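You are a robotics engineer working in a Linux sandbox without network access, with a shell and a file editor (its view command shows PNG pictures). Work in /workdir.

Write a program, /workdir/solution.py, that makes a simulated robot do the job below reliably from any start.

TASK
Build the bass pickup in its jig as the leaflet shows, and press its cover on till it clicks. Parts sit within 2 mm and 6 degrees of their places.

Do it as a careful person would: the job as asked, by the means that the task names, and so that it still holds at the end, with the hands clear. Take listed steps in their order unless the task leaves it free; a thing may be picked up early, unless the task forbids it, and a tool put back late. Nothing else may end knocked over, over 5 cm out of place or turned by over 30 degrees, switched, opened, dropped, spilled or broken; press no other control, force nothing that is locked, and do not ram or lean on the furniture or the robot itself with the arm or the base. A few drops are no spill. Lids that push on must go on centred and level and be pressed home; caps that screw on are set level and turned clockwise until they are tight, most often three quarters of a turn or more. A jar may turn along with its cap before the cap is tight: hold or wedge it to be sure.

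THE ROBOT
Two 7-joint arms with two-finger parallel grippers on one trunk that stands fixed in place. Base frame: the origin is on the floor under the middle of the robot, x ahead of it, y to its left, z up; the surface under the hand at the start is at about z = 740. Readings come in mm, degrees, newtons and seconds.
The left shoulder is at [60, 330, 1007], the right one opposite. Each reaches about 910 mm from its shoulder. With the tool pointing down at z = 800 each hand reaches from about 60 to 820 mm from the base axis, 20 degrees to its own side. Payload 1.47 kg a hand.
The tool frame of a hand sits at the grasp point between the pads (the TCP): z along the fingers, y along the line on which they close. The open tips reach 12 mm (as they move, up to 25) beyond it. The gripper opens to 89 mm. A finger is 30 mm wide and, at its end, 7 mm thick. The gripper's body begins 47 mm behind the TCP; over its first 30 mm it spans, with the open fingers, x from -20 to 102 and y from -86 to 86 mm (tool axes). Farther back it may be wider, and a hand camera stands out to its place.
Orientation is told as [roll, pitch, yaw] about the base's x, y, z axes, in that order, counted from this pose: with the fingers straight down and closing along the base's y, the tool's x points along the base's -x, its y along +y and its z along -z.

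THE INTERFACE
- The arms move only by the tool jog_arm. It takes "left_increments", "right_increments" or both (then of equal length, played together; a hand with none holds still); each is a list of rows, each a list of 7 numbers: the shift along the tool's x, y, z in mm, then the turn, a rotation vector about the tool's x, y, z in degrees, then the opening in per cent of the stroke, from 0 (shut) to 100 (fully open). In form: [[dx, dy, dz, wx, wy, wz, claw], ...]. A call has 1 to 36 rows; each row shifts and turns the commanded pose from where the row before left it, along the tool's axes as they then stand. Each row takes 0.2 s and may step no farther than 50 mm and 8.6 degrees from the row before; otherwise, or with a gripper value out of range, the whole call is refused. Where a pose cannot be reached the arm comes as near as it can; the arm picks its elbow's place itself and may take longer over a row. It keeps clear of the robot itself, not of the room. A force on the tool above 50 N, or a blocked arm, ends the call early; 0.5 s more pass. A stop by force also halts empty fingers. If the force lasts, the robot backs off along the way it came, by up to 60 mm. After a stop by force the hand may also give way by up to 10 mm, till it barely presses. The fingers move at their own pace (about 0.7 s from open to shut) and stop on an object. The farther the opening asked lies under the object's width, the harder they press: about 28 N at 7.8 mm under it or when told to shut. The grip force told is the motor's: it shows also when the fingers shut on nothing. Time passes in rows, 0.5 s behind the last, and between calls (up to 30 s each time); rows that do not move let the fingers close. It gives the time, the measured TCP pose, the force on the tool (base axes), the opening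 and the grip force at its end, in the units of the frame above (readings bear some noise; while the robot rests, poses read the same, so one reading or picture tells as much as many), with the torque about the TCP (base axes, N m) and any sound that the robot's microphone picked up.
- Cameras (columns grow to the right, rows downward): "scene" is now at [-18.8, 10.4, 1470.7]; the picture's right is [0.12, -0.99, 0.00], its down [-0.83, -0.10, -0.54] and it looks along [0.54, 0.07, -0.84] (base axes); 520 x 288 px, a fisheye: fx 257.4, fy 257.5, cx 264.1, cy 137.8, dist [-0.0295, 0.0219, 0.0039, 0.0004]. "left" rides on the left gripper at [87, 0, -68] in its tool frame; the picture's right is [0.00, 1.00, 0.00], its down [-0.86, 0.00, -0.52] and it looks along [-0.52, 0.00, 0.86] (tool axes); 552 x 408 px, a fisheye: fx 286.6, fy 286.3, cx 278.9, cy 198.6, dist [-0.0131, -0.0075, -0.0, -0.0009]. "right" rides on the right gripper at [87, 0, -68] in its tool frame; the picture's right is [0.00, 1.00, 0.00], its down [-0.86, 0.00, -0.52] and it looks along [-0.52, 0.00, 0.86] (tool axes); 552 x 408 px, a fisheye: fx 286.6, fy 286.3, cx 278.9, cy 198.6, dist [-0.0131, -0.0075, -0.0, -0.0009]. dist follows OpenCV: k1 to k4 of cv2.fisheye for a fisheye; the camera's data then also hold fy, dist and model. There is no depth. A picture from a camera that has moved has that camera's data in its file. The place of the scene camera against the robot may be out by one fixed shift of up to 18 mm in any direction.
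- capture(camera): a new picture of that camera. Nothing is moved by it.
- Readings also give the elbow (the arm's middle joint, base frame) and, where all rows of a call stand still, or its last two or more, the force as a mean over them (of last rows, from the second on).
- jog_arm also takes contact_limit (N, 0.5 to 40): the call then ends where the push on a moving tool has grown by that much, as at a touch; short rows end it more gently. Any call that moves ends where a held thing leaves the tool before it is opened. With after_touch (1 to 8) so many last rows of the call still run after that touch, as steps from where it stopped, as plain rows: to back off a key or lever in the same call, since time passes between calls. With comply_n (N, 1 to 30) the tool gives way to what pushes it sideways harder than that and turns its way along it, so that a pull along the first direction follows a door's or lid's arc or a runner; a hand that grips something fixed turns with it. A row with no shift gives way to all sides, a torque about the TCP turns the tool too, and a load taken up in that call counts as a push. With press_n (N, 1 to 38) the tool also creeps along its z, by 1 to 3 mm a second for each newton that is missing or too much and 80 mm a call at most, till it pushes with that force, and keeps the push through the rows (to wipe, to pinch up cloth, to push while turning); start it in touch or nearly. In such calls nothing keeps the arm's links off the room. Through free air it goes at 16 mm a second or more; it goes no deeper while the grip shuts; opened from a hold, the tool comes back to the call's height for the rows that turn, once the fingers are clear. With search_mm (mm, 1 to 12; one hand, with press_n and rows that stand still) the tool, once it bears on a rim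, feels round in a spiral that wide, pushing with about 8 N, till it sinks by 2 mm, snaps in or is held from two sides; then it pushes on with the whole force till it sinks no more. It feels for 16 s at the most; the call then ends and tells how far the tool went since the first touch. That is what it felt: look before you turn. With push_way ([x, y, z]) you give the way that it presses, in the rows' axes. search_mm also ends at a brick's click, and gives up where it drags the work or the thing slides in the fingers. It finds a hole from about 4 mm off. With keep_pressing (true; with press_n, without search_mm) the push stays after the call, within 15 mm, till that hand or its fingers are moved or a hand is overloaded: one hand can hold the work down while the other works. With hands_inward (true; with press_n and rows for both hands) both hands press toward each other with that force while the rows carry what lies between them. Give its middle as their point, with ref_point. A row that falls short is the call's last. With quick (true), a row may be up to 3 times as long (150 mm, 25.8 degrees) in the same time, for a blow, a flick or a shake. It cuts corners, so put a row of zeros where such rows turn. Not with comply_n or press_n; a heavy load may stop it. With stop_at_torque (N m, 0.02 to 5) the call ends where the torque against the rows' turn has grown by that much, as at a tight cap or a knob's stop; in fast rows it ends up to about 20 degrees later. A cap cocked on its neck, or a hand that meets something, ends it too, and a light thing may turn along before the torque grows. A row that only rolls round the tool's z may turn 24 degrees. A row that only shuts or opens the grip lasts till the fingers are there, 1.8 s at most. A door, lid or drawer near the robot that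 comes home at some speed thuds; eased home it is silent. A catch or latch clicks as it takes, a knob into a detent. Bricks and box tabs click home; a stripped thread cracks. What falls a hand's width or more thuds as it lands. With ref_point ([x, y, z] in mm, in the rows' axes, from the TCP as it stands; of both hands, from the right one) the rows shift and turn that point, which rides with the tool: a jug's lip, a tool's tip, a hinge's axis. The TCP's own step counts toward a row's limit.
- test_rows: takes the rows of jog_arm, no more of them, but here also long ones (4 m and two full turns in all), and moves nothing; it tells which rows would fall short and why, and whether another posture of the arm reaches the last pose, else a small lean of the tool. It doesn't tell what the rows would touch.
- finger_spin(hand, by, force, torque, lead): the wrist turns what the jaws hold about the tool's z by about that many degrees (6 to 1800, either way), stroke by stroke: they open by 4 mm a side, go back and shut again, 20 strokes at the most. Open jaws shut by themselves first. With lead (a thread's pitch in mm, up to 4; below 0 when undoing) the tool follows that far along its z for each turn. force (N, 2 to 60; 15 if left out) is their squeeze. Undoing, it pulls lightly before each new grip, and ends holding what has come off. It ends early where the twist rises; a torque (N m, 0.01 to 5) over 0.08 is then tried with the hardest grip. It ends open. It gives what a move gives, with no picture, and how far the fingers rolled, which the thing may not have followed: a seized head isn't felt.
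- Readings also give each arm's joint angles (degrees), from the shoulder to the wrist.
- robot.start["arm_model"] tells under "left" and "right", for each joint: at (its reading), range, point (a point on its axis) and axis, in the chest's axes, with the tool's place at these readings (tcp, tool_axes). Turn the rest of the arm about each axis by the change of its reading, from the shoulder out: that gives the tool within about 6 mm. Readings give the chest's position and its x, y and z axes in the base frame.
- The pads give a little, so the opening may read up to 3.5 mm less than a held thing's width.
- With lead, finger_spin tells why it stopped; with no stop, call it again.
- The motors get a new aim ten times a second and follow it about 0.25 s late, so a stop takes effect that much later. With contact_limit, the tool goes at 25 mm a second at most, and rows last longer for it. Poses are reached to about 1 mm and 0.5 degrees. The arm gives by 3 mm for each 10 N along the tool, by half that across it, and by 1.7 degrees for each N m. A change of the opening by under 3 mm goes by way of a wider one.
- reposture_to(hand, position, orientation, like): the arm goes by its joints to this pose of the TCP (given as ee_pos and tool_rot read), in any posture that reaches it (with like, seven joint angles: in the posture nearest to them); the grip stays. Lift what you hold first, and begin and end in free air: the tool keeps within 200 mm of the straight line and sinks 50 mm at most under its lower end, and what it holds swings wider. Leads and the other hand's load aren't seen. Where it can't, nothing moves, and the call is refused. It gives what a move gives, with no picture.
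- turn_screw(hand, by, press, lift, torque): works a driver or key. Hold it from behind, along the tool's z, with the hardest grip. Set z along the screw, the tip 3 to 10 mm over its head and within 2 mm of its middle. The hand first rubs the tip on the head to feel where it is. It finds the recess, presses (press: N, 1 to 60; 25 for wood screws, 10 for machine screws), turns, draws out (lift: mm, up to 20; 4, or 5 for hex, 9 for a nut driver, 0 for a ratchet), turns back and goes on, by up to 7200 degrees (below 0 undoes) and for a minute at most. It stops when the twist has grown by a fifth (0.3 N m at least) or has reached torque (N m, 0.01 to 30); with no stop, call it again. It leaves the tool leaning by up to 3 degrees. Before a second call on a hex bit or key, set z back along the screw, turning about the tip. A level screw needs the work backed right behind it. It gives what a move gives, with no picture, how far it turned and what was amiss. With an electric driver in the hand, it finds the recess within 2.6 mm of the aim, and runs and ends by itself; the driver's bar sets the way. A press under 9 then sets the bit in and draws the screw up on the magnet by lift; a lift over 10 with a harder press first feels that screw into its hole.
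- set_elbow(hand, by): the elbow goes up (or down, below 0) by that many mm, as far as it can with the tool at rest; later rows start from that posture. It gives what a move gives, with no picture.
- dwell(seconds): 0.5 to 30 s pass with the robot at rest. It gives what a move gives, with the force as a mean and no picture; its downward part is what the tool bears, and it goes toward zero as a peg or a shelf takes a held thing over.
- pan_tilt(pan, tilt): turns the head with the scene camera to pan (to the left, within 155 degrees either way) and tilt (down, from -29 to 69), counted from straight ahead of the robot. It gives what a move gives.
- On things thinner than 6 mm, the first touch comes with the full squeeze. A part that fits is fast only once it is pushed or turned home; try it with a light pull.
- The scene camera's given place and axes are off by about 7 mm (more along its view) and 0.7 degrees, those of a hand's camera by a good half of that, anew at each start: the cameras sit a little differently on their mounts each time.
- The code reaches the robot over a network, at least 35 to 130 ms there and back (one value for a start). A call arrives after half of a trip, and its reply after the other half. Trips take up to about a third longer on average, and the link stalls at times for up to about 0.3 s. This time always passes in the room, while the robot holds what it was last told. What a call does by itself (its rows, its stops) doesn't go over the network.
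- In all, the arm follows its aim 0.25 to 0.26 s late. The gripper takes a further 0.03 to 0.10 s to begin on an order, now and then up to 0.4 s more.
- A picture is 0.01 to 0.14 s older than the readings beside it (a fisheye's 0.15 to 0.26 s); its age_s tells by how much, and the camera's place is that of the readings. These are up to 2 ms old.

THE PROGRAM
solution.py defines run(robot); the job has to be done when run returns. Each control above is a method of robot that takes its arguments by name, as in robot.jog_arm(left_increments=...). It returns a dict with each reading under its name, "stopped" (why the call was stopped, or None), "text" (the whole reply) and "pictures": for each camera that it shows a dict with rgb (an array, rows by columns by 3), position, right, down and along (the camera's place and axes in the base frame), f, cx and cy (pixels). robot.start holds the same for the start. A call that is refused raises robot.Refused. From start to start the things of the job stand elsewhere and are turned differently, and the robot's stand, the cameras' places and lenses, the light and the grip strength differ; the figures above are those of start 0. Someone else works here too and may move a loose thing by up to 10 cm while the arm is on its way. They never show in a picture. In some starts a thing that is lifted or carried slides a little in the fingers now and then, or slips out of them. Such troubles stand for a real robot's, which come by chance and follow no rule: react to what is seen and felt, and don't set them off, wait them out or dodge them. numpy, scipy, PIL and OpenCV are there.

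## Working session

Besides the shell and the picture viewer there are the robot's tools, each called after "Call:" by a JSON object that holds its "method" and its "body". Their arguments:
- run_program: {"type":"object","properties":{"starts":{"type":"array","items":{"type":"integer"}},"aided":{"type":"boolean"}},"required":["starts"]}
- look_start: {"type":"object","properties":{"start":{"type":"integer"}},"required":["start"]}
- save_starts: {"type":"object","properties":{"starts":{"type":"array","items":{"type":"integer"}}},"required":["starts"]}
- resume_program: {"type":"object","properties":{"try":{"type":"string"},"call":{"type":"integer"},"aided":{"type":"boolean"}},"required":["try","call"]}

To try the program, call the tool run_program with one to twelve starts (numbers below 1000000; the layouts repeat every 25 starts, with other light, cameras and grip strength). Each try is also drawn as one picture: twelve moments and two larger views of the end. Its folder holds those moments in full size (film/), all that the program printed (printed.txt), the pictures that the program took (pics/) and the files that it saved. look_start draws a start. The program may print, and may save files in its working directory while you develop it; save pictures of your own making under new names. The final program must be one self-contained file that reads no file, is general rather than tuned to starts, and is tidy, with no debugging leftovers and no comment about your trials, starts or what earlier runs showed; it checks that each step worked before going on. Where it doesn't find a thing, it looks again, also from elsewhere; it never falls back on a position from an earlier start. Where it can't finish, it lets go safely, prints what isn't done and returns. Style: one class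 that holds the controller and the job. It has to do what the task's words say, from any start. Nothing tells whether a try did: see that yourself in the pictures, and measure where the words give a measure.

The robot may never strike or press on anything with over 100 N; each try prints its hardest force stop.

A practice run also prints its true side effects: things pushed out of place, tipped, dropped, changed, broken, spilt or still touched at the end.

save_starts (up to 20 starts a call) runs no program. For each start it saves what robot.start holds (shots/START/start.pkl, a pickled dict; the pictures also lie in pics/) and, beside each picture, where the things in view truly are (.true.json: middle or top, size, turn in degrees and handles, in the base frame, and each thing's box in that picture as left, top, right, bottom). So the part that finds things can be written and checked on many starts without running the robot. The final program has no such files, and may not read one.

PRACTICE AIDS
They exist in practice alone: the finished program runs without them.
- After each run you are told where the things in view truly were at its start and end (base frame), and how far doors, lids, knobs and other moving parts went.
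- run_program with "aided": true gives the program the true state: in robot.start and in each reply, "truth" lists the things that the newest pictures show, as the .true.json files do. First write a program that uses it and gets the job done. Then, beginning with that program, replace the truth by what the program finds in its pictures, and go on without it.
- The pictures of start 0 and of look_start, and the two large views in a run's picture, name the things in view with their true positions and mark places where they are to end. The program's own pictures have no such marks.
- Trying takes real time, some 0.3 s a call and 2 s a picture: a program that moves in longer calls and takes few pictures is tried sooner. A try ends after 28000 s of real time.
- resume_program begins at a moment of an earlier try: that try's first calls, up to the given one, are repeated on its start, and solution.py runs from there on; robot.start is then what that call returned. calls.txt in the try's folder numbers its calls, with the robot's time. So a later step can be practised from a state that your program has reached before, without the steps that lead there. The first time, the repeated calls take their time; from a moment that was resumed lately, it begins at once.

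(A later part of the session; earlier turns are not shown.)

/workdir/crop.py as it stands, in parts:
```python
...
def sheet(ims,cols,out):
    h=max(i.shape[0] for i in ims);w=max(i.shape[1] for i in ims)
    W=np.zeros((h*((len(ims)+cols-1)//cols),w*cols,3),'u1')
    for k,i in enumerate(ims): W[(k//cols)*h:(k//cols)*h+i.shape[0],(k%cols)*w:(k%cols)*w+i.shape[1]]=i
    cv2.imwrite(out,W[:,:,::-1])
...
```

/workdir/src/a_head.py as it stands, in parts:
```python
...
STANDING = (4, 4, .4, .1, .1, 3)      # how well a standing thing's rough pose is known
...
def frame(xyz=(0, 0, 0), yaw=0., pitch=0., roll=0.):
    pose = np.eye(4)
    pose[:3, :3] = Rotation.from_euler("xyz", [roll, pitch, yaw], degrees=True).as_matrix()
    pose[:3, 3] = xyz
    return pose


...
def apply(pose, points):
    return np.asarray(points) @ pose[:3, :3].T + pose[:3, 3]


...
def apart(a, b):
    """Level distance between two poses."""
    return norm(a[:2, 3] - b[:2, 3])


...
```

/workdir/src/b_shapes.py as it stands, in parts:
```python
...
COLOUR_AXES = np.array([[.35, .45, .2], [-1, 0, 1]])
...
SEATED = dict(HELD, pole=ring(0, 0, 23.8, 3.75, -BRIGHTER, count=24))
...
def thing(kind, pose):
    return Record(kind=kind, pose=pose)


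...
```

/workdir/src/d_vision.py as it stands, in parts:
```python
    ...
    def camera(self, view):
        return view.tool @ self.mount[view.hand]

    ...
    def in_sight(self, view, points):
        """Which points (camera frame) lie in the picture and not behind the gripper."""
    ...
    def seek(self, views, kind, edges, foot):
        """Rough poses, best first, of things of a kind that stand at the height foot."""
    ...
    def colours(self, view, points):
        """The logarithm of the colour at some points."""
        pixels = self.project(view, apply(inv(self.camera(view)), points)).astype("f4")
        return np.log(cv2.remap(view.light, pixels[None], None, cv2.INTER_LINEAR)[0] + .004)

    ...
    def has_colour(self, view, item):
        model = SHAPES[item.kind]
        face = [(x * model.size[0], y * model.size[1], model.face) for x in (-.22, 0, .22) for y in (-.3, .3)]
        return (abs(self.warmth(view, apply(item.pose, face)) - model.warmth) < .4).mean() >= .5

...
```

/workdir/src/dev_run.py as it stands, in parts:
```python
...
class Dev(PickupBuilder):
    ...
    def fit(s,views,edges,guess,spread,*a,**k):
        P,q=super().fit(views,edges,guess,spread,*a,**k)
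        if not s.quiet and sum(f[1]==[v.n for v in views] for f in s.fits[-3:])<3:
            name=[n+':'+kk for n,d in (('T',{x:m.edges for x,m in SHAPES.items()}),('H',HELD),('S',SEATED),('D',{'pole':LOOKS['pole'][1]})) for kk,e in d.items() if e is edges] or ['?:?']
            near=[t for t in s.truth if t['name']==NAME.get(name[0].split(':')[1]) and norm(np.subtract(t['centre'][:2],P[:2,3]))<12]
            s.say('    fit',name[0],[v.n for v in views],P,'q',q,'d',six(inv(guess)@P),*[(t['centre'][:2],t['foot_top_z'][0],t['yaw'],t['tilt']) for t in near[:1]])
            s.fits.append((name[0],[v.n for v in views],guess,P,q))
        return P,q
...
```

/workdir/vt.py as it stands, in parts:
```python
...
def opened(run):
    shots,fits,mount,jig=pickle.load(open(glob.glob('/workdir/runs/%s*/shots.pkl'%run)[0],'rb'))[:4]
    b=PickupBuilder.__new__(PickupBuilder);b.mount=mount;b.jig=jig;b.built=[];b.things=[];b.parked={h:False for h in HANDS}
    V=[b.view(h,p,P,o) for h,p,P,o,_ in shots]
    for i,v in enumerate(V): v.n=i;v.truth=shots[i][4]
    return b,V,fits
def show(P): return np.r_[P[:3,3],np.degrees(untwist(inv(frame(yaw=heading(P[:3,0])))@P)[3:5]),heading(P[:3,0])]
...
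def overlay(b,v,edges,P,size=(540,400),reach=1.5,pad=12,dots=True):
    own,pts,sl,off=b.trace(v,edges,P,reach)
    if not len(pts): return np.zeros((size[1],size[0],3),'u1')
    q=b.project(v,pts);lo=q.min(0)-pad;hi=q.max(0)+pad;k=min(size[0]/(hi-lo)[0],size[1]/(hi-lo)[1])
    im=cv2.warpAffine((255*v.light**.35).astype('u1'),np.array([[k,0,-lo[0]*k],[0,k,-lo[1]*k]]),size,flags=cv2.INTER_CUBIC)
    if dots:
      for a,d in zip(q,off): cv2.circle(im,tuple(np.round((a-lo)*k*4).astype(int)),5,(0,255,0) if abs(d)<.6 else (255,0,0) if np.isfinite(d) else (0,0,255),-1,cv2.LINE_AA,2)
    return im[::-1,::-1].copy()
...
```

```bash
cd /workdir && cat > t.py <<'E'
from vt import *
b,V,F=opened('022_start28');kind='bar';X=np.array((615,11,767.));E=SEATED[kind];T=frame((615,11,764),94);ims=[]
for v in V[-16:]:
    if not b.in_sight(v,apply(inv(b.camera(v)),X)): continue
    P,q=b.fit([v],E,T,STANDING)
    c=[(round(s,2),i,dz) for dz in (20,30) for i,(p,s) in enumerate(b.seek([v],kind,E,740+dz)) if apart(p,T)<9]
    m=[np.median(b.colours(v, apply(P, [(x, y, z) for x in range(-28, 29, 7)]))@COLOUR_AXES[0]) for y, z in ((0, 6), (-14, 2), (14, 2))]
    print(v.n,v.hand,b.camera(v)[:3,3].round(),show(P),round(q,2),b.has_colour(v,thing(kind,P)),np.array(m),c)
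    ims.append(overlay(b,v,E,P,(360,270)))
sheet(ims[:9],3,'v/a.png')
E
python3 t.py
```

```text
91 left [696. 292. 999.] [611.08   9.84 764.01  -0.    -0.    89.31] 0.93 True [-2.63 -1.7  -1.39] []
92 left [ 693.  100. 1000.] [614.25  11.09 764.01  -0.     0.    93.84] 0.69 True [-2.83 -1.92 -1.46] [(np.float32(0.65), 12, 20), (np.float32(0.58), 32, 20)]
95 right [ 697. -251.  998.] [612.07  10.64 764.02   0.     0.    89.6 ] 0.88 True [-3.21 -2.56 -1.88] []
96 right [ 696.  -57. 1001.] [614.79  10.12 764.02  -0.    -0.    94.1 ] 0.5 True [-3.   -2.19 -1.69] [(np.float32(0.71), 6, 20), (np.float32(0.36), 110, 30)]
99 right [ 633. -324.  997.] [614.82   9.22 763.98   0.    -0.    93.67] 0.91 True [-3.12 -1.99 -1.88] []
100 right [ 634. -134.  998.] [611.73  10.82 763.99  -0.     0.    89.73] 0.86 True [-2.88 -2.08 -1.66] [(np.float32(0.71), 4, 20), (np.float32(0.73), 4, 30)]
104 left [636. 175. 998.] [611.31  10.54 763.96   0.    -0.01  89.24] 0.9 True [-2.97 -2.   -1.71] [(np.float32(0.66), 4, 20), (np.float32(0.77), 1, 30)]
```

View /workdir/v/a.png

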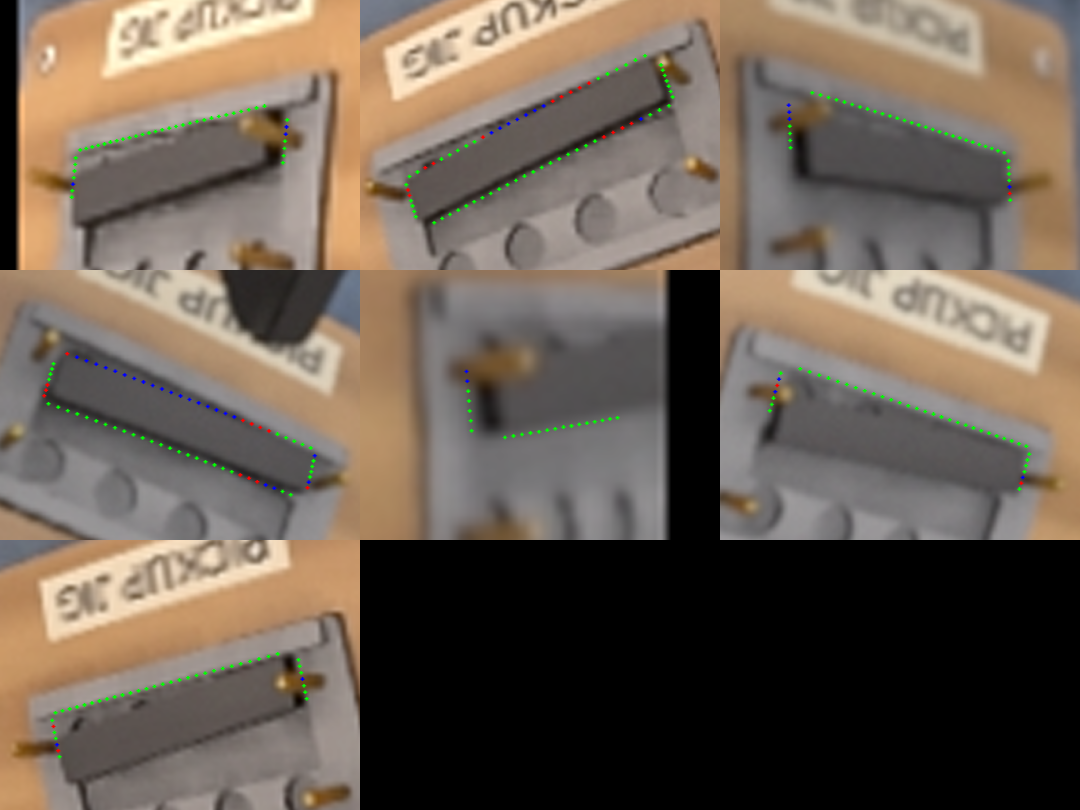

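```bash
cd /workdir; ls; ls runs | tail -5; wc -l src/*; cat mk.sh; cat src/a_head.py src/b_shapes.py
```

```text
ba1.py
ba2.py
base.py
base2.py
built
crop.py
data.py
ed.py
ef.py
fd.py
geo.py
head.tmp
hp.py
keep.pkl
lg.sh
m1.py
m2.py
m3.py
m4.py
mk.sh
mont.py
pics
pr.sh
runs
sh.py
shots
solution.py
src
src_v1
src_v2
start0
t.py
t2.py
v
vt.py
024_start57
024_start58
024_start59
024_start60
024_start61
   92 src/a_head.py
  156 src/b_shapes.py
   21 src/c_init.py
  150 src/c_motion.py
  222 src/d_vision.py
   99 src/dev_bar.py
   75 src/dev_base.py
   33 src/dev_collect.py
   13 src/dev_init.py
   87 src/dev_run.py
  155 src/e_plan.py
  272 src/f_job.py
 1375 total
#!/bin/bash
cd /workdir; cat src/a_head.py src/b_shapes.py src/c_init.py src/c_motion.py src/d_vision.py src/e_plan.py src/f_job.py src/${1:-dev_run}.py > solution.py && python3 -c "import solution" && wc -l solution.py
"""Builds the bass pickup in its jig: baseplate, ferrite bar, two coils, eight poles, cover.

Lengths are in mm and angles in degrees. A pose is a 4 x 4 matrix. A part's own frame has its origin
in the middle of its underside, x along its length and z up; the jig's lies in the floor of its pocket.
"""
from contextlib import suppress
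from itertools import islice, product
from types import SimpleNamespace as Record

import cv2
import numpy as np
from numpy.linalg import inv, norm
from scipy.ndimage import gaussian_filter1d
from scipy.spatial.transform import Rotation

HANDS = ("left", "right")
SHOULDER = {"left": np.array([60., 330., 1007.]), "right": np.array([60., -330., 1007.])}
PARK = {"left": (380, 420, 1000), "right": (380, -420, 1000)}
TABLE = 740.
TRAVEL_Z = 855.                       # the TCP crosses the table no lower than this
REACH = 637.                          # from the shoulder to the wrist
STROKE = 88.5
STANDING = (4, 4, .4, .1, .1, 3)      # how well a standing thing's rough pose is known
BENCH = 500.                          # the work lies no farther than this to either side of the jig
SCATTER = np.diag([.5] * 3 + [np.radians(.2)] * 3) ** 2       # of the tool about its commanded pose


class Setback(Exception):
    """A step did not work out; the hand is freed and the step is begun anew."""


def frame(xyz=(0, 0, 0), yaw=0., pitch=0., roll=0.):
    pose = np.eye(4)
    pose[:3, :3] = Rotation.from_euler("xyz", [roll, pitch, yaw], degrees=True).as_matrix()
    pose[:3, 3] = xyz
    return pose


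def tool(xyz, yaw, lean=0., roll=0.):
    """Tool pose as the readings tell it; a positive lean tips the fingers toward the camera's side."""
    return frame(xyz, yaw, lean, roll) @ np.diag([-1., 1., -1., 1.])


def twist(v):
    """The pose of a shift and a rotation vector (radians)."""
    pose = np.eye(4)
    pose[:3, :3] = Rotation.from_rotvec(v[3:]).as_matrix()
    pose[:3, 3] = v[:3]
    return pose


def untwist(pose):
    return np.r_[pose[:3, 3], Rotation.from_matrix(pose[:3, :3]).as_rotvec()]


def shifted(pose, by):
    return frame(by) @ pose


def raised(pose, dz):
    return shifted(pose, (0, 0, dz))


def lifted(pose, item, dz):
    """A pose, shifted along a thing's own upright."""
    return shifted(pose, item.pose[:3, 2] * dz)


def apply(pose, points):
    return np.asarray(points) @ pose[:3, :3].T + pose[:3, 3]


def heading(v):
    return np.degrees(np.arctan2(v[1], v[0]))


def wrap(angle, period=360.):
    return (angle + period / 2) % period - period / 2


def level(pose):
    return frame(pose[:3, 3], heading(pose[:3, 0]))


def apart(a, b):
    """Level distance between two poses."""
    return norm(a[:2, 3] - b[:2, 3])


def fingertip(opening):
    """How far the fingertips reach beyond the TCP at an opening."""
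    return np.sqrt(55 ** 2 - (opening / 2 - 9) ** 2) - 29.9
# An edge model has a row for each edge point: place, normal, tangent, the change of colour along the
# normal (brighter, bluer), and the range of the cosine between normal and viewer in which it shows.
ALWAYS, NEVER, OUTLINE, FLANK, FRONT = (-2, 2), (0, 0), (-2, -.02), (-.13, .13), (.35, 2)
BRIGHTER, BLUER = np.eye(2)
COLOUR_AXES = np.array([[.35, .45, .2], [-1, 0, 1]])
POLE_GRID = [(x, y) for y in (11.5, -11.5) for x in (-28.5, -9.5, 9.5, 28.5)]


def line(a, b, normal, colour, shows=ALWAYS, spacing=2.5):
    length = norm(np.subtract(b, a))
    points = np.linspace(a, b, int(length / spacing) + 2)
    return np.c_[points, np.tile(np.r_[normal, np.subtract(b, a) / length, colour, shows], (len(points), 1))]


def rectangle(length, width, z, colour, shows=ALWAYS, x=0., y=0., corner=2.):
    a, b = length / 2, width / 2
    return np.vstack([side for s in (-1, 1) for side in (
        line((x + corner - a, y + s * b, z), (x + a - corner, y + s * b, z), (0, s, 0), colour, shows),
        line((x + s * a, y + corner - b, z), (x + s * a, y + b - corner, z), (s, 0, 0), colour, shows, 1.5))])


def ring(x, y, z, radius, colour, shows=ALWAYS, count=16, arc=(0, 360)):
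    angles = np.radians(np.interp(np.arange(count) + .5, (0, count), arc))
    normals = np.c_[np.cos(angles), np.sin(angles), 0 * angles]
    return np.c_[normals * radius + (x, y, z), normals, np.cross((0, 0, 1), normals),
                 np.tile(np.r_[colour, shows], (count, 1))]


def flanks(x, y, heights, radius, colour):
    edges = np.vstack([ring(x, y, z, radius, colour, FLANK, 24) for z in heights])
    edges[:, 6:9] = 0, 0, 1
    return edges


def shape(size, face, warmth, least, *edges, yaws=range(0, 180, 5), spread=STANDING):
    """A thing is sought at the given yaws by the edges at the height face, and must score at least least.

    warmth is how much warmer than the table's that face's colour is. Edges that never show mark obstacles.
    """
    edges = np.vstack(edges)
    top = list(product(*[np.arange(5 - side / 2, side / 2 - 3, 5) for side in size[:2]], [face]))
    return Record(size=np.array(size), face=face, warmth=warmth, least=least, yaws=yaws, spread=spread,
                  corners=np.array(list(product((-.5, .5), (-.5, .5), (0, 1)))) * size,
                  solid=np.vstack([edges[:, :3], *top]), edges=edges[edges[:, 11] < edges[:, 12]])


WOOD, CREAM, GREY = 2.15, 1.3, .83
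POSTS = list(product((-38.5, 38.5), (-11.5, 11.5)))
SHAPES = {
    "jig": shape(
        (150, 100, 3), 3, None, .45,
        rectangle(93.7, 49.5, 3, BRIGHTER),
        rectangle(72.2, 14, 3.3, -.6 * BRIGHTER - .8 * BLUER, y=-43.3),
        rectangle(149.7, 99.7, 2.5, BLUER, OUTLINE, y=-6.1, corner=7),
        rectangle(150, 100, 3, BLUER, NEVER, y=-6), yaws=range(-132, -47, 4), spread=(12, 12, 5, 1, 1, 8)),
    "leaflet": shape(
        (420, 0, 265), 0, None, .2,
        line((-207, 0, 0), (207, 0, 0), (0, -1, 0), BLUER - BRIGHTER, spacing=5),
        *[line((s * 210, 1, 2), (s * 210, 38, 82), (s, 0, 0), BLUER - BRIGHTER) for s in (-1, 1)],
        *[line((-215, .46 * z - 6, z), (215, .46 * z - 6, z), (0, -1, 0), BLUER, NEVER, 12) for z in range(0, 270, 15)],
        yaws=range(-120, -59, 2), spread=(16, 16, .4, .4, .4, 12)),
    "holder": shape((150, 76, 14), 14, WOOD, .55, rectangle(149.5, 75.5, 14, BLUER, OUTLINE, corner=5)),
    "rest": shape(
        (96, 44, 14), 4, WOOD, .65,
        rectangle(95.7, 43.7, 4.5, BLUER, OUTLINE, corner=4),
        *[rectangle(7, 30, 14, BLUER, NEVER, x=x) for x in (-21, 21)]),
    "baseplate": shape(
        (92, 48, 21), 5, GREY, .38,
        *[ring(x, y, 5, 5.45, BRIGHTER, count=13, arc=np.sign(y) * np.array((-55, 235))) for x, y in POLE_GRID],
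        *[line((x - 4, s * 6.1, 5), (x + 4, s * 6.1, 5), (0, s, 0), BRIGHTER) for x in (-19, 0, 19) for s in (-1, 1)],
        *[line((s * 34.8, -4, 5), (s * 34.8, 4, 5), (s, 0, 0), BRIGHTER, spacing=1.2) for s in (-1, 1)],
        *[line((-41, s * 23.4, 7.7), (41, s * 23.4, 7.7), (0, s, 0), BLUER, OUTLINE) for s in (-1, 1)],
        *[line((s * 45.7, -16, 5), (s * 45.7, 16, 5), (s, 0, 0), BLUER, OUTLINE) for s in (-1, 1)],
        *[flanks(x, y, range(9, 19, 2), 2.1, BLUER) for x, y in POSTS],
        *[ring(x, y, 21, 1.5, BLUER, NEVER, 4) for x, y in POSTS], rectangle(92, 48, 8, BLUER, NEVER)),
    "bar": shape(
        (68, 11, 6), 6, GREY, .45,
        rectangle(68, 11.2, 6, BRIGHTER, OUTLINE, corner=1.5), rectangle(68, 11.2, .3, BRIGHTER, FRONT, corner=1.5)),
    "coil": shape(
        (86, 22, 13), 13, GREY, .36,
        *[ring(x, 0, 13, 5.05, BRIGHTER) for x, _ in POLE_GRID[:4]],
        *[ring(x, 0, 13, 2.1, BRIGHTER, count=8) for x in (-38.5, 38.5)],
        *[line((-31, s * 11, 13), (31, s * 11, 13), (0, s, 0), .6 * (BLUER + BRIGHTER), OUTLINE) for s in (-1, 1)],
        *[ring(s * 32, 0, 13, 11, .6 * (BLUER + BRIGHTER), OUTLINE, 12, (-90 * s, 180 - 90 * s)) for s in (-1, 1)]),
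    "pole": shape(
        (9.5, 9.5, 24), 24, GREY, .5,
        ring(0, 0, 23.8, 3.75, -BRIGHTER, count=24), ring(0, 0, 23.5, 4.75, BRIGHTER, NEVER),
        flanks(0, 0, range(3, 18, 3), 4.8, BRIGHTER), ring(0, 0, .8, 4.7, BRIGHTER, FRONT, 24), yaws=[0]),
    "fallen pole": shape(
        (24, 9.5, 9.5), 7, GREY, .5,
        rectangle(23, 4.6, 7, -BRIGHTER, corner=1), rectangle(24, 9.5, 5, BLUER, NEVER, corner=0),
        rectangle(24, 2, 9.5, BLUER, NEVER, corner=0)),
    "cover": shape(
        (97, 53, 20), 20, CREAM, .5,
        *[ring(x, y, 20, 5.25, BRIGHTER) for x, y in POLE_GRID],
        rectangle(97, 53, 19.7, -BRIGHTER, OUTLINE, corner=6), rectangle(97, 53, 20, BRIGHTER, NEVER)),
}
# The edges that show away from the table: in the fingers, and in the jig.
HELD = {kind: model.edges[(model.edges[:, 12] > 0) | (model.edges[:, 10] <= 0)] for kind, model in SHAPES.items()}
SEATED = dict(HELD, pole=ring(0, 0, 23.8, 3.75, -BRIGHTER, count=24))
HELD["pole"] = np.vstack([ring(0, 0, .8, 4.7, BRIGHTER, FRONT, 48), flanks(0, 0, range(2, 5), 4.75, BRIGHTER)])
HELD["bar"] = np.vstack([line((s * 34, -4, z), (s * 34, 4, z), (s, 0, 0), colour, shows, .8) for s in (-1, 1)
                         for z, colour, shows in ((6, BRIGHTER, OUTLINE), (6, -BRIGHTER, FRONT), (.3, BRIGHTER, FRONT))])
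# From close by, a pole's top may mirror the dark gripper and its foot may be hidden.
LOOKS = {kind: [model.edges, SEATED[kind]] for kind, model in SHAPES.items()}
LOOKS["pole"].insert(1, np.vstack([ring(0, 0, 23.5, 4.4, BLUER, count=24), SHAPES["pole"].edges[24:]]))
# How well the rough pose of a part that may lie anyhow is known.
ASTRAY = {kind: (4, 4, 8, *((.1, .1) if "pole" in kind else (6, 6)), 4) for kind in SHAPES}


def handling(tips, entry=0, caught=0, sunk=0, floor=0, shifts=(0, 9, -9, 18, -18), leans=(0,), turns=(0, 180)):
    """The fingertips grip tips over a part's underside, so far off its middle and leaning so much.

    Coming down into the jig it may first touch at the height entry; under caught it can no longer stray,
    and under sunk it is surely in. The fingers go no lower than floor.
    """
    return Record(tips=tips, entry=entry, caught=caught, sunk=sunk, floor=floor, shifts=shifts, leans=leans, turns=turns)


PARTS = {
    "baseplate": handling((3.2,), 3, 2.3, 1.6),
    "bar": handling((1.7,), 5, 5, 4.2, shifts=(0, 9, -9)),
    "coil": handling((6, 8.5), 21, 18.5, 17.5),
    "pole": handling((15, 17), 21, 17.5, 15, 27, (0, 5, -5, 9, -9, 12, -12), (0, 10, 20, 28), range(0, 360, 15)),
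    "fallen pole": handling((1.3,), shifts=(0, 6, -6), leans=(0,)),
    "cover": handling((7, 10), 26, 7.5, 6.3),
}
# The leaflet's order, with each part's seat over the pocket's floor.
STEPS = ([("baseplate", (0, 0, 0)), ("bar", (0, 0, 2)), ("coil", (0, 11.5, 8)), ("coil", (0, -11.5, 8))]
         + [("pole", (x, y, 2)) for x, y in POLE_GRID] + [("cover", (0, 0, 5))])
JIG_FLOOR = 19.                       # over the table
# Where, in turn, a part is tried round its seat.
FEELING = [(0, 0), (0, 0)] + [(r * x, .7 * r * y) for r in (1, 2)
                              for x, y in ((1, 0), (-1, 0), (0, 1), (0, -1), (1, 1), (-1, -1), (1, -1), (-1, 1))]


def thing(kind, pose):
    return Record(kind=kind, pose=pose)


def face_of(item):
    """The middle of a thing's upper face."""
    return item.pose @ frame((0, 0, SHAPES[item.kind].face))


def body(item):
    """The middle of a thing's footprint, and its size."""
    return item.pose @ frame((0, -6 * (item.kind == "jig"), 0)), SHAPES[item.kind].size


def beside(item, points):
    """How far points lie outside a thing's footprint."""
    pose, size = body(item)
    return (abs(apply(inv(pose), points)[..., :2]) - size[:2] / 2).max(-1)
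```

```bash
cd /workdir; cat src/c_init.py src/c_motion.py src/d_vision.py
```

```text
class PickupBuilder:
    def __init__(self, robot):
        self.robot = robot
        self.readings = dict(robot.start)
        self.heard = ""
        self.aim, self.doubt, self.mount = {}, {}, {}
        self.claw = {hand: 100. for hand in HANDS}
        self.parked = {hand: False for hand in HANDS}
        self.jig = {}                 # as each arm reckons it
        self.things = []              # all that stands on the table
        self.built = []               # the seated parts, in the jig's frame
        self.load = None              # the part in the fingers: its kind, the hand, its pose in the tool's frame
        self.lost = np.eye(4)         # where a part was last in the fingers
        self.tries = 0                # at the present part
        self.surveyed = []            # the views of the last survey
        for hand in HANDS:
            self.forget_aim(hand, 1)
            picture, camera = robot.start["pictures"][hand], frame(robot.start["pictures"][hand]["position"])
            camera[:3, :3] = Rotation.from_matrix(np.c_[picture["right"], picture["down"], picture["along"]]).as_matrix()
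            self.mount[hand] = inv(self.pose(hand)) @ camera

    # ------------------------------------------------------------------ motion

    def call(self, control, **arguments):
        reply = getattr(self.robot, control)(**arguments)
        self.readings.update(reply)
        self.heard += str(reply.get("heard", ""))
        return reply

    def pose(self, hand):
        roll, pitch, yaw = self.readings[hand + "_tool_rot"]
        return tool(self.readings[hand + "_ee_pos"], yaw, pitch, roll)

    def opening(self, hand):
        return self.readings[hand + "_opening"]

    def forget_aim(self, hand, doubt):
        self.aim[hand], self.doubt[hand] = self.pose(hand), SCATTER * doubt

    def correct_aim(self, hand):
        """Kalman update of the commanded pose, about which the arm's joints stick and slip."""
        aim, pose, doubt = self.aim[hand], self.pose(hand), self.doubt[hand]
        miss = np.r_[pose[:3, 3] - aim[:3, 3], untwist(pose @ inv(aim))[3:]]
        if norm(miss[:3]) > 4:
            return self.forget_aim(hand, 2)
        gain = doubt @ inv(doubt + SCATTER)
        change = gain @ miss
        self.aim[hand] = twist(np.r_[0, 0, 0, change[3:]]) @ aim
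        self.aim[hand][:3, 3] = aim[:3, 3] + change[:3]
        self.doubt[hand] = doubt - gain @ doubt

    def move(self, hand, *path, opening=None, step=40., rest=1, **options):
        """Takes the tool straight through the poses of path. Returns why it stopped short, or None."""
        if opening is not None:
            self.claw[hand] = float(np.clip(100 * opening / STROKE, 0, 100))
        rows, aims = [], [self.aim[hand]]
        for goal in path:
            origin = aims[-1]
            way = untwist(inv(origin) @ goal)
            count = int(max(1, np.ceil(norm(way[:3]) / step), np.ceil(np.degrees(norm(way[3:])) / 7)))
            for i in range(1, count + 1):
                row = untwist(inv(aims[-1]) @ origin @ twist(way * i / count))
                row = np.round(np.r_[row[:3], np.degrees(row[3:])], 1)
                rows.append(row.tolist() + [self.claw[hand]])
                aims.append(aims[-1] @ twist(np.r_[row[:3], np.radians(row[3:])]))
        rows += [[0.] * 6 + [self.claw[hand]]] * rest
        for first in range(0, len(rows), 36):
            reply = self.call("jog_arm", **{hand + "_increments": rows[first:first + 36]}, **options)
            stop = reply["stopped"] or next((key for key in reply if "out of reach" in key), None)
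            if stop:
                break
        lever = np.eye(6)
        lever[:3, 3:] = np.cross(aims[-1][:3, 3] - aims[0][:3, 3], np.eye(3))
        self.doubt[hand] = lever @ self.doubt[hand] @ lever.T + SCATTER / 500
        self.aim[hand] = aims[-1]
        if stop or "press_n" in options:
            self.forget_aim(hand, 1 if stop else 30)
        elif norm(reply[hand + "_wrist_force"]) < 3:
            self.correct_aim(hand)
        if self.load and self.load.hand == hand:
            self.lost = self.pose(hand)
            if self.opening(hand) < 3:
                kind, self.load = self.load.kind, None
                raise Setback(f"the {kind} slipped out of the fingers")
        return stop

    def go(self, hand, *path, **options):
        """A move through free air: any stop is a setback."""
        stop = self.move(hand, *path, **options)
        if stop:
            raise Setback(stop)

    def feel(self, hand, goal, limit=3., step=1.):
        """Goes gently toward goal and tells whether something was touched on the way."""
        stop = self.move(hand, goal, step=step, rest=0, contact_limit=limit)
        if stop and "as much as was asked" not in stop:
            raise Setback(stop)
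        return bool(stop)

    def set_fingers(self, hand, opening):
        self.move(hand, opening=opening, rest=3)

    def rise(self, hand, height=TRAVEL_Z):
        """Straight up, slowly at first."""
        for dz, step in ((8, 2), (np.inf, 25)):
            dz = min(dz, height - self.aim[hand][2, 3])
            if dz > 1:
                if self.move(hand, raised(self.aim[hand], dz), step=step, rest=0):
                    self.go(hand, raised(self.aim[hand], min(dz, max(0, height - self.aim[hand][2, 3]))), step=step)

    def wrist_turn(self, hand, pose):
        """The tool's yaw, counted from the one that puts the camera straight away from the shoulder."""
        return wrap(heading(pose[:3, 1]) + 90 - heading(pose[:3, 3] - SHOULDER[hand]))

    def stretch(self, hand, pose):
        """How far the wrist is from the shoulder at a tool pose."""
        flange = pose[:3, 3] - 247 * pose[:3, 2]
        inward = SHOULDER[hand] - flange
        inward = inward - pose[:3, 2] * (inward @ pose[:3, 2])
        return norm(flange + 76 * inward / norm(inward) - SHOULDER[hand])

    def in_reach(self, hand, pose):
        return abs(self.wrist_turn(hand, pose)) < 130 and all(
            200 < self.stretch(hand, raised(pose, dz)) < REACH for dz in (0, max(0, TRAVEL_Z - pose[2, 3])))

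    def drawn_in(self, hand, pose):
        """A tool pose, drawn toward the shoulder till it is in reach and clear of the leaflet."""
        leaflet = [apply(item.pose, SHAPES[item.kind].solid) for item in self.things if item.kind == "leaflet"]
        inward = apply(frame(yaw=heading(SHOULDER[hand] - pose[:3, 3])), (4, 0, 0))
        while self.stretch(hand, pose) > REACH or (leaflet and self.clearance(pose, 0, leaflet[0]) < 1.5):
            pose = shifted(pose, inward)
        return pose

    def aloft(self, hand, pose):
        """A tool pose, raised to where the fingers or their load may cross the table."""
        height = TRAVEL_Z
        if self.load and self.load.hand == hand:
            underside = apply(pose @ self.load.pose, SHAPES[self.load.kind].corners)[:, 2].min()
            near_jig = np.clip((190 - apart(pose, self.jig[hand])) / 40, 0, 1)
            height = pose[2, 3] - underside + self.table(hand) + 36 + 20 * near_jig * bool(self.built)
        return raised(pose, max(0, height - pose[2, 3]))

    def travel(self, hand, goal, opening=None):
        """Over the table to goal, with the other arm parked and the wrist turning the way that it can."""
        self.park(HANDS[hand == "left"])
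        self.parked[hand] = False
        if apart(self.aim[hand], goal) > 12 or norm(untwist(inv(self.aim[hand]) @ goal)[3:]) > .2:
            self.rise(hand, self.aloft(hand, self.aim[hand])[2, 3])
            ends = self.aim[hand], goal
            yaws = [self.wrist_turn(hand, end) + heading(end[:3, 3] - SHOULDER[hand]) + 180 for end in ends]
            leans = [untwist(inv(tool((0, 0, 0), yaw)) @ end)[3:] for yaw, end in zip(yaws, ends)]
            count = int(max(norm(ends[1][:3, 3] - ends[0][:3, 3]) / 33, abs(yaws[1] - yaws[0]) / 6.3,
                            np.degrees(norm(leans[1] - leans[0])) / 5)) + 1
            path = [tool((1 - t) * ends[0][:3, 3] + t * ends[1][:3, 3], (1 - t) * yaws[0] + t * yaws[1])
                    @ twist(np.r_[0, 0, 0, (1 - t) * leans[0] + t * leans[1]])
                    for t in np.arange(1, count + 1) / count]
            path = [self.drawn_in(hand, self.aloft(hand, pose)) for pose in path]
            self.go(hand, *path, opening=opening, rest=2)
            if np.allclose(path[-1], goal, atol=.01):
                return
        self.go(hand, goal, opening=opening, step=20, rest=2)

    def park(self, hand):
        """Puts the arm aside, elbow up and wrist in the middle of its range."""
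        if self.parked[hand]:
            return
        self.rise(hand, TRAVEL_Z + 20)
        self.call("reposture_to", hand=hand, position=list(PARK[hand]), orientation=[0, 0, 180],
                  like=[-16, -27, 0, 137, 0, 70, -16])
        self.forget_aim(hand, 1)
        self.parked[hand] = True
    # ------------------------------------------------------------------ seeing

    def look(self, hand):
        self.call("dwell", seconds=.5)
        return self.view(hand, self.robot.capture(camera=hand)["pictures"][hand], self.pose(hand), self.opening(hand))

    def view(self, hand, picture, pose, opening):
        light = ((picture["rgb"] / 255.) ** 2.2).astype("f4")
        return Record(hand=hand, lens=picture, tool=pose, opening=opening, light=light,
                      table_blue=np.percentile(np.log(light[::4, ::4] + .004) @ COLOUR_AXES[1], 92))

    def camera(self, view):
        return view.tool @ self.mount[view.hand]

    def project(self, view, points):
        """Pixels of points that are given in the camera's frame."""
        lens = view.lens
        radius = np.hypot(points[..., 0], points[..., 1]) + 1e-9
        angle = np.arctan2(radius, points[..., 2])
        scale = angle * np.polyval([*lens["dist"][::-1], 1], np.minimum(angle, 1.3) ** 2) / radius
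        return points[..., :2] * scale[..., None] * (lens["f"], lens["fy"]) + (lens["cx"], lens["cy"])

    def in_sight(self, view, points):
        """Which points (camera frame) lie in the picture and not behind the gripper."""
        pixels, size = self.project(view, points), np.array(view.light.shape[1::-1])
        seen = (abs(pixels - size / 2) < size / 2 - 5).all(-1) & (norm(pixels - size / 2, axis=-1) < .52 * size[0])
        mount = self.mount[view.hand]
        rays = points @ mount[:3, :3].T + 1e-9
        seen &= rays[..., 2] > -.4 * rays[..., 0]
        gap, tip = view.opening / 2, fingertip(view.opening)
        for side in (-1, 1):
            for corners in (((-17, gap + .5, -70), (17, gap + 17, tip + 2)), ((-25, gap, -70), (25, 90, tip - 36))):
                a, b = ((np.multiply(corner, (1, side, 1)) - mount[:3, 3]) / rays for corner in corners)
                seen &= np.minimum(a, b).max(-1) > np.minimum(np.maximum(a, b).min(-1), .99)
        return seen

    def trace(self, view, edges, pose, reach):
        """Seeks each edge point of a model across its edge, within reach pixels.

        Returns the points that should show (own and camera frame), how their pixels move across the edge
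        with a shift in the camera's frame, and how far off the edges were found (nan: not found).
        """
        relative = inv(self.camera(view)) @ pose
        toward = (inv(relative)[:3, 3] - edges[:, :3])[:, :2]
        facing = (toward * edges[:, 3:5]).sum(1) / norm(toward, axis=1)
        points = apply(relative, edges[:, :3])
        steep = norm(np.cross(edges[:, 6:9] @ relative[:3, :3].T, points), axis=1) > .2 * norm(points, axis=1)
        shown = (facing > edges[:, 11]) & (facing < edges[:, 12]) & steep & self.in_sight(view, points)
        edges, points = edges[shown], points[shown]
        if not shown.any():
            return points, points, points, np.zeros(0)
        pixels = self.project(view, points)
        slopes = (self.project(view, points[:, None] + .01 * np.eye(3)) - pixels[:, None]) / .01
        outward, along = (np.einsum("nk,nkp->np", edges[:, i:i + 3] @ relative[:3, :3].T, slopes) for i in (3, 6))
        along /= norm(along, axis=1, keepdims=True)
        across = along[:, ::-1] * (-1, 1)
        across *= np.sign((across * outward).sum(1, keepdims=True))
        steps = np.arange(-reach - 2, reach + 2.1, .25)
        probes = (pixels[:, None] + steps[:, None] * across[:, None])
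        profile = sum(cv2.remap(view.light, (probes + side * along[:, None]).astype("f4"), None, cv2.INTER_CUBIC)
                      for side in (-.7, 0, .7)) / 3
        profile = profile / (profile.mean(1, keepdims=True) + .004)
        rise = 4 * gaussian_filter1d((profile * (edges[:, 9:11] @ COLOUR_AXES)[:, None]).sum(2), 2, order=1)
        peaks = (rise > np.roll(rise, 1, 1)) & (rise >= np.roll(rise, -1, 1)) & (abs(steps) <= reach)
        best = np.argmax(peaks * rise * (1 - .5 * (steps / reach) ** 2), 1).clip(1, len(steps) - 2)
        before, peak, after = (rise[np.arange(len(best)), best + i] for i in (-1, 0, 1))
        offset = steps[best] + .125 * (before - after) / np.minimum(before - 2 * peak + after, -1e-9)
        offset[(peak < .025) | (abs(offset) > reach)] = np.nan
        return edges[:, :3], points, np.einsum("nkp,np->nk", slopes, across), offset

    def fit(self, views, edges, guess, spread, reaches=(6, 4, 2.5, 1.5, 1.5), calibrate=False):
        """The pose at which a thing's edges match the views, and the share of its edges that do.

        spread tells how far it may be from guess (3 shifts, 3 turns, in its own frame).
        With calibrate, the camera's mount is fitted too.
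        """
        hand, pose = views[0].hand, guess
        spread = np.r_[spread, (4, 4, 4, 1, 1, 1) if calibrate else (1e-6,) * 6] * np.tile([1] * 3 + [np.pi / 180] * 3, 2)
        mount = self.mount[hand]
        for reach in reaches:
            rows, offsets = [], []
            for view in views:
                own, points, slope, offset = self.trace(view, edges, pose, reach)
                turned = slope @ (inv(self.camera(view)) @ pose)[:3, :3]
                rows.append(np.c_[turned, np.cross(own, turned), -slope, -np.cross(points, slope)] * spread)
                offsets.append(offset)
            rows, offsets = np.vstack(rows), np.concatenate(offsets)
            found = np.isfinite(offsets)
            rows, change = rows[found], np.zeros(12)
            strayed = np.r_[untwist(inv(guess) @ pose), untwist(inv(mount) @ self.mount[hand])] / spread
            for scale in (reach, reach / 3, reach / 5, reach / 5):
                weights = 2 / (1 + ((offsets[found] - rows @ change) / scale) ** 2)
                change = np.linalg.solve(rows.T * weights @ rows + np.eye(12), rows.T * weights @ offsets[found] - strayed)
            pose = pose @ twist((change * spread)[:6])
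            if calibrate:
                self.mount[hand] = self.mount[hand] @ twist((change * spread)[6:])
        near = np.maximum(.6, .4 * norm(rows[:, :3] / spread[:3], axis=1))
        return pose, (abs(offsets[found] - rows @ change) < near).sum() / max(len(offsets), 20)

    def slopes(self, views, corner, cell, size, z):
        """A map of the plane at height z, merged from the views: where and which way its colours change."""
        spots = np.meshgrid(*[low + cell * (np.arange(count // 4) * 4 + 1.5) for low, count in zip(corner, size)], [z])
        spots = np.stack(spots, -1)[:, :, 0]
        field, weights = np.zeros((4, size[1], size[0]), "f4"), .01
        for view in views:
            points = apply(inv(self.camera(view)), spots)
            weight = self.in_sight(view, points) * np.exp(-(norm(spots - self.camera(view)[:3, 3], axis=-1) ** 2
                                                            - (self.camera(view)[2, 3] - z) ** 2) / 130 ** 2)
            weight, pixels = (cv2.resize(a.astype("f4"), size) for a in (weight, self.project(view, points)))
            light = cv2.GaussianBlur(view.light, (0, 0), .5 * cell)
            colours = np.log(cv2.remap(light, pixels, None, cv2.INTER_LINEAR) + .004) @ COLOUR_AXES.T.astype("f4")
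            for i in (0, 1):
                dx, dy = (cv2.Sobel(colours[..., i], -1, *way, scale=1 / 8) for way in ((1, 0), (0, 1)))
                field[2 * i:2 * i + 2] += np.array([dx, dy]) * (weight / np.sqrt(dx * dx + dy * dy + .008))
            weights = weights + weight
        return field / weights

    def seek(self, views, kind, edges, foot):
        """Rough poses, best first, of things of a kind that stand at the height foot."""
        model = SHAPES[kind]
        nadirs = np.array([self.camera(view)[:2, 3] for view in views])
        cell, corner = max(1.5, model.size[0] / 50), nadirs.min(0) - 200
        width, height = (4 * int(extent / cell / 4) for extent in nadirs.max(0) + 200 - corner)
        edges = edges[abs(edges[:, 2] - model.face) < 3]
        half = int(norm(edges[:, :2], axis=1).max() / cell) + 1
        field = np.pad(self.slopes(views, corner, cell, (width, height), foot + model.face), [(0, 0)] + [(half, half)] * 2)
        edges = edges[::1 + len(edges) // 90]
        best, yaws = np.zeros((2, height, width), "f4")
        for yaw in model.yaws:
            turn, score = frame(yaw=yaw)[:2, :2].T, np.zeros_like(best)
            places = np.round(edges[:, :2] @ turn / cell).astype(int) + half
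            shares = (edges[:, 9:11, None] * (edges[:, 3:5] @ turn)[:, None]).reshape(-1, 4) / abs(edges[:, 9:11]).sum()
            for i, channel in np.argwhere(shares):
                x, y = places[i]
                cv2.scaleAdd(field[channel, y:y + height, x:x + width], shares[i, channel], score, score)
            yaws[score > best], best = yaw, np.maximum(best, score)
        peaks = np.argwhere((best == cv2.dilate(best, np.ones((9, 9)))) & (best > .25))
        return [(frame((*(corner + cell * np.array([x, y])), foot), yaws[y, x]), best[y, x])
                for y, x in sorted(peaks, key=lambda peak: -best[tuple(peak)])]

    def colours(self, view, points):
        """The logarithm of the colour at some points."""
        pixels = self.project(view, apply(inv(self.camera(view)), points)).astype("f4")
        return np.log(cv2.remap(view.light, pixels[None], None, cv2.INTER_LINEAR)[0] + .004)

    def warmth(self, view, points):
        """How much warmer than the table's the colour at some points is."""
        return view.table_blue - self.colours(view, points) @ COLOUR_AXES[1]

    def showing(self, views, pose):
        """The two views that show a place best."""
        views = [view for view in views if self.in_sight(view, apply(inv(self.camera(view)), pose[:3, 3]))]
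        return sorted(views, key=lambda view: apart(self.camera(view), pose))[:2]

    def has_colour(self, view, item):
        model = SHAPES[item.kind]
        face = [(x * model.size[0], y * model.size[1], model.face) for x in (-.22, 0, .22) for y in (-.3, .3)]
        return (abs(self.warmth(view, apply(item.pose, face)) - model.warmth) < .4).mean() >= .5

    def looks_like(self, view, item):
        """Whether a part away from the table has its colour; the bar must also be darker than what is round it."""
        if item.kind != "bar":
            return self.has_colour(view, item)
        middle, *sides = (np.median(self.colours(view, apply(item.pose, [(x, y, z) for x in range(-28, 29, 7)]))
                                    @ COLOUR_AXES[0]) for y, z in ((0, 6), (-14, 2), (14, 2)))
        return self.has_colour(view, item) and middle < np.mean(sides) - .55

    def stands_free(self, view, item):
        """Whether enough table shows round a thing of a plain shape to tell it from a shadow or a glint."""
        around = rectangle(*SHAPES[item.kind].size[:2] + 14, 0, BLUER)[:, :3]
        return (self.warmth(view, apply(item.pose, around)) < .35).mean() >= {"pole": .2, "bar": .7}.get(item.kind, 0)

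    def find(self, views, kind, count, others, foot, on=None):
        """Up to count things of a kind that stand at the height foot, clear of the others and perhaps on a thing."""
        found, model = [], SHAPES[kind]
        places = ((pose, score) for pose, score in self.seek(views, kind, model.edges, foot)
                  if all(beside(other, pose[:3, 3]) > 2 for other in found + others)
                  and (not on or beside(on, pose[:3, 3]) < 2)
                  and (not self.jig or abs(pose[1, 3] - self.jig["left"][1, 3]) < BENCH))
        for pose, score in islice(places, count + 12):
            near = [views] if kind == "leaflet" else [[view] for view in self.showing(views, raised(pose, model.face))]
            for shown in near:
                fitted, match = self.fit(shown, model.edges, pose, model.spread)
                item = thing(kind, fitted)
                if match * score > model.least and (not model.warmth or self.has_colour(shown[0], item)
                                                    and (on or self.stands_free(shown[0], item))):
                    found.append(thing(kind, level(fitted)))
                    break
            if len(found) == count:
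                break
        return found

    def sinks_into(self, item, other):
        """Whether a part that seems to lie on another thing would in truth be inside of it."""
        face = face_of(item)[:3, 3]
        return beside(other, face) < 0 and face[2] < face_of(other)[2, 3] + 2

    def search(self, views, kind, others):
        """The likeliest places, best first, of a part that may lie anyhow, as after a fall."""
        edges, twins = SEATED[kind], [face_of(other)[:3, 3] for other in others if other.kind in kind]
        places, found = [], []
        for view, dz in product(views, (0, 10, 20, 30, 40)):
            eye = self.camera(view)[:3, 3]
            for pose, score in self.seek([view], kind, edges, self.table(view.hand) + dz)[:20]:
                ray = face_of(thing(kind, pose))[:3, 3] - eye
                if (all(norm(np.cross(ray, twin - eye)) > 7 * norm(ray) for twin in twins)
                        and self.looks_like(view, thing(kind, pose))):
                    places.append((score - min(apart(pose, self.lost), 200) / 1000, view, pose))
        tilts = [(0, 0)] if "pole" in kind else [(0, 0), (0, 15), (0, -15), (15, 0), (-15, 0)]
        for score, view, pose in sorted(places, key=lambda place: -place[0])[:30]:
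            pair = self.showing([other for other in views if other.hand == view.hand], pose)
            face, fits = frame((0, 0, SHAPES[kind].face)), []
            for tilt in tilts * (len(pair) == 2):
                guess = self.fit([view], edges, pose @ face @ frame((0, 0, 0), 0, *tilt) @ inv(face), ASTRAY[kind])[0]
                fits.append(self.fit(pair, edges, guess, ASTRAY[kind], (8, 6, 4, 2.5, 1.5, 1.5)))
            pose, match = max(fits, key=lambda fit: fit[1], default=(pose, 0))
            item = thing(kind, pose)
            if match > .45 and pose[2, 2] > .6 and not any(self.sinks_into(item, other) for other in others):
                found.append((score * match, item))
        found = [item for _, item in sorted(found, key=lambda entry: -entry[0])]
        return [item for i, item in enumerate(found) if all(apart(item.pose, other.pose) > 10 for other in found[:i])]
```

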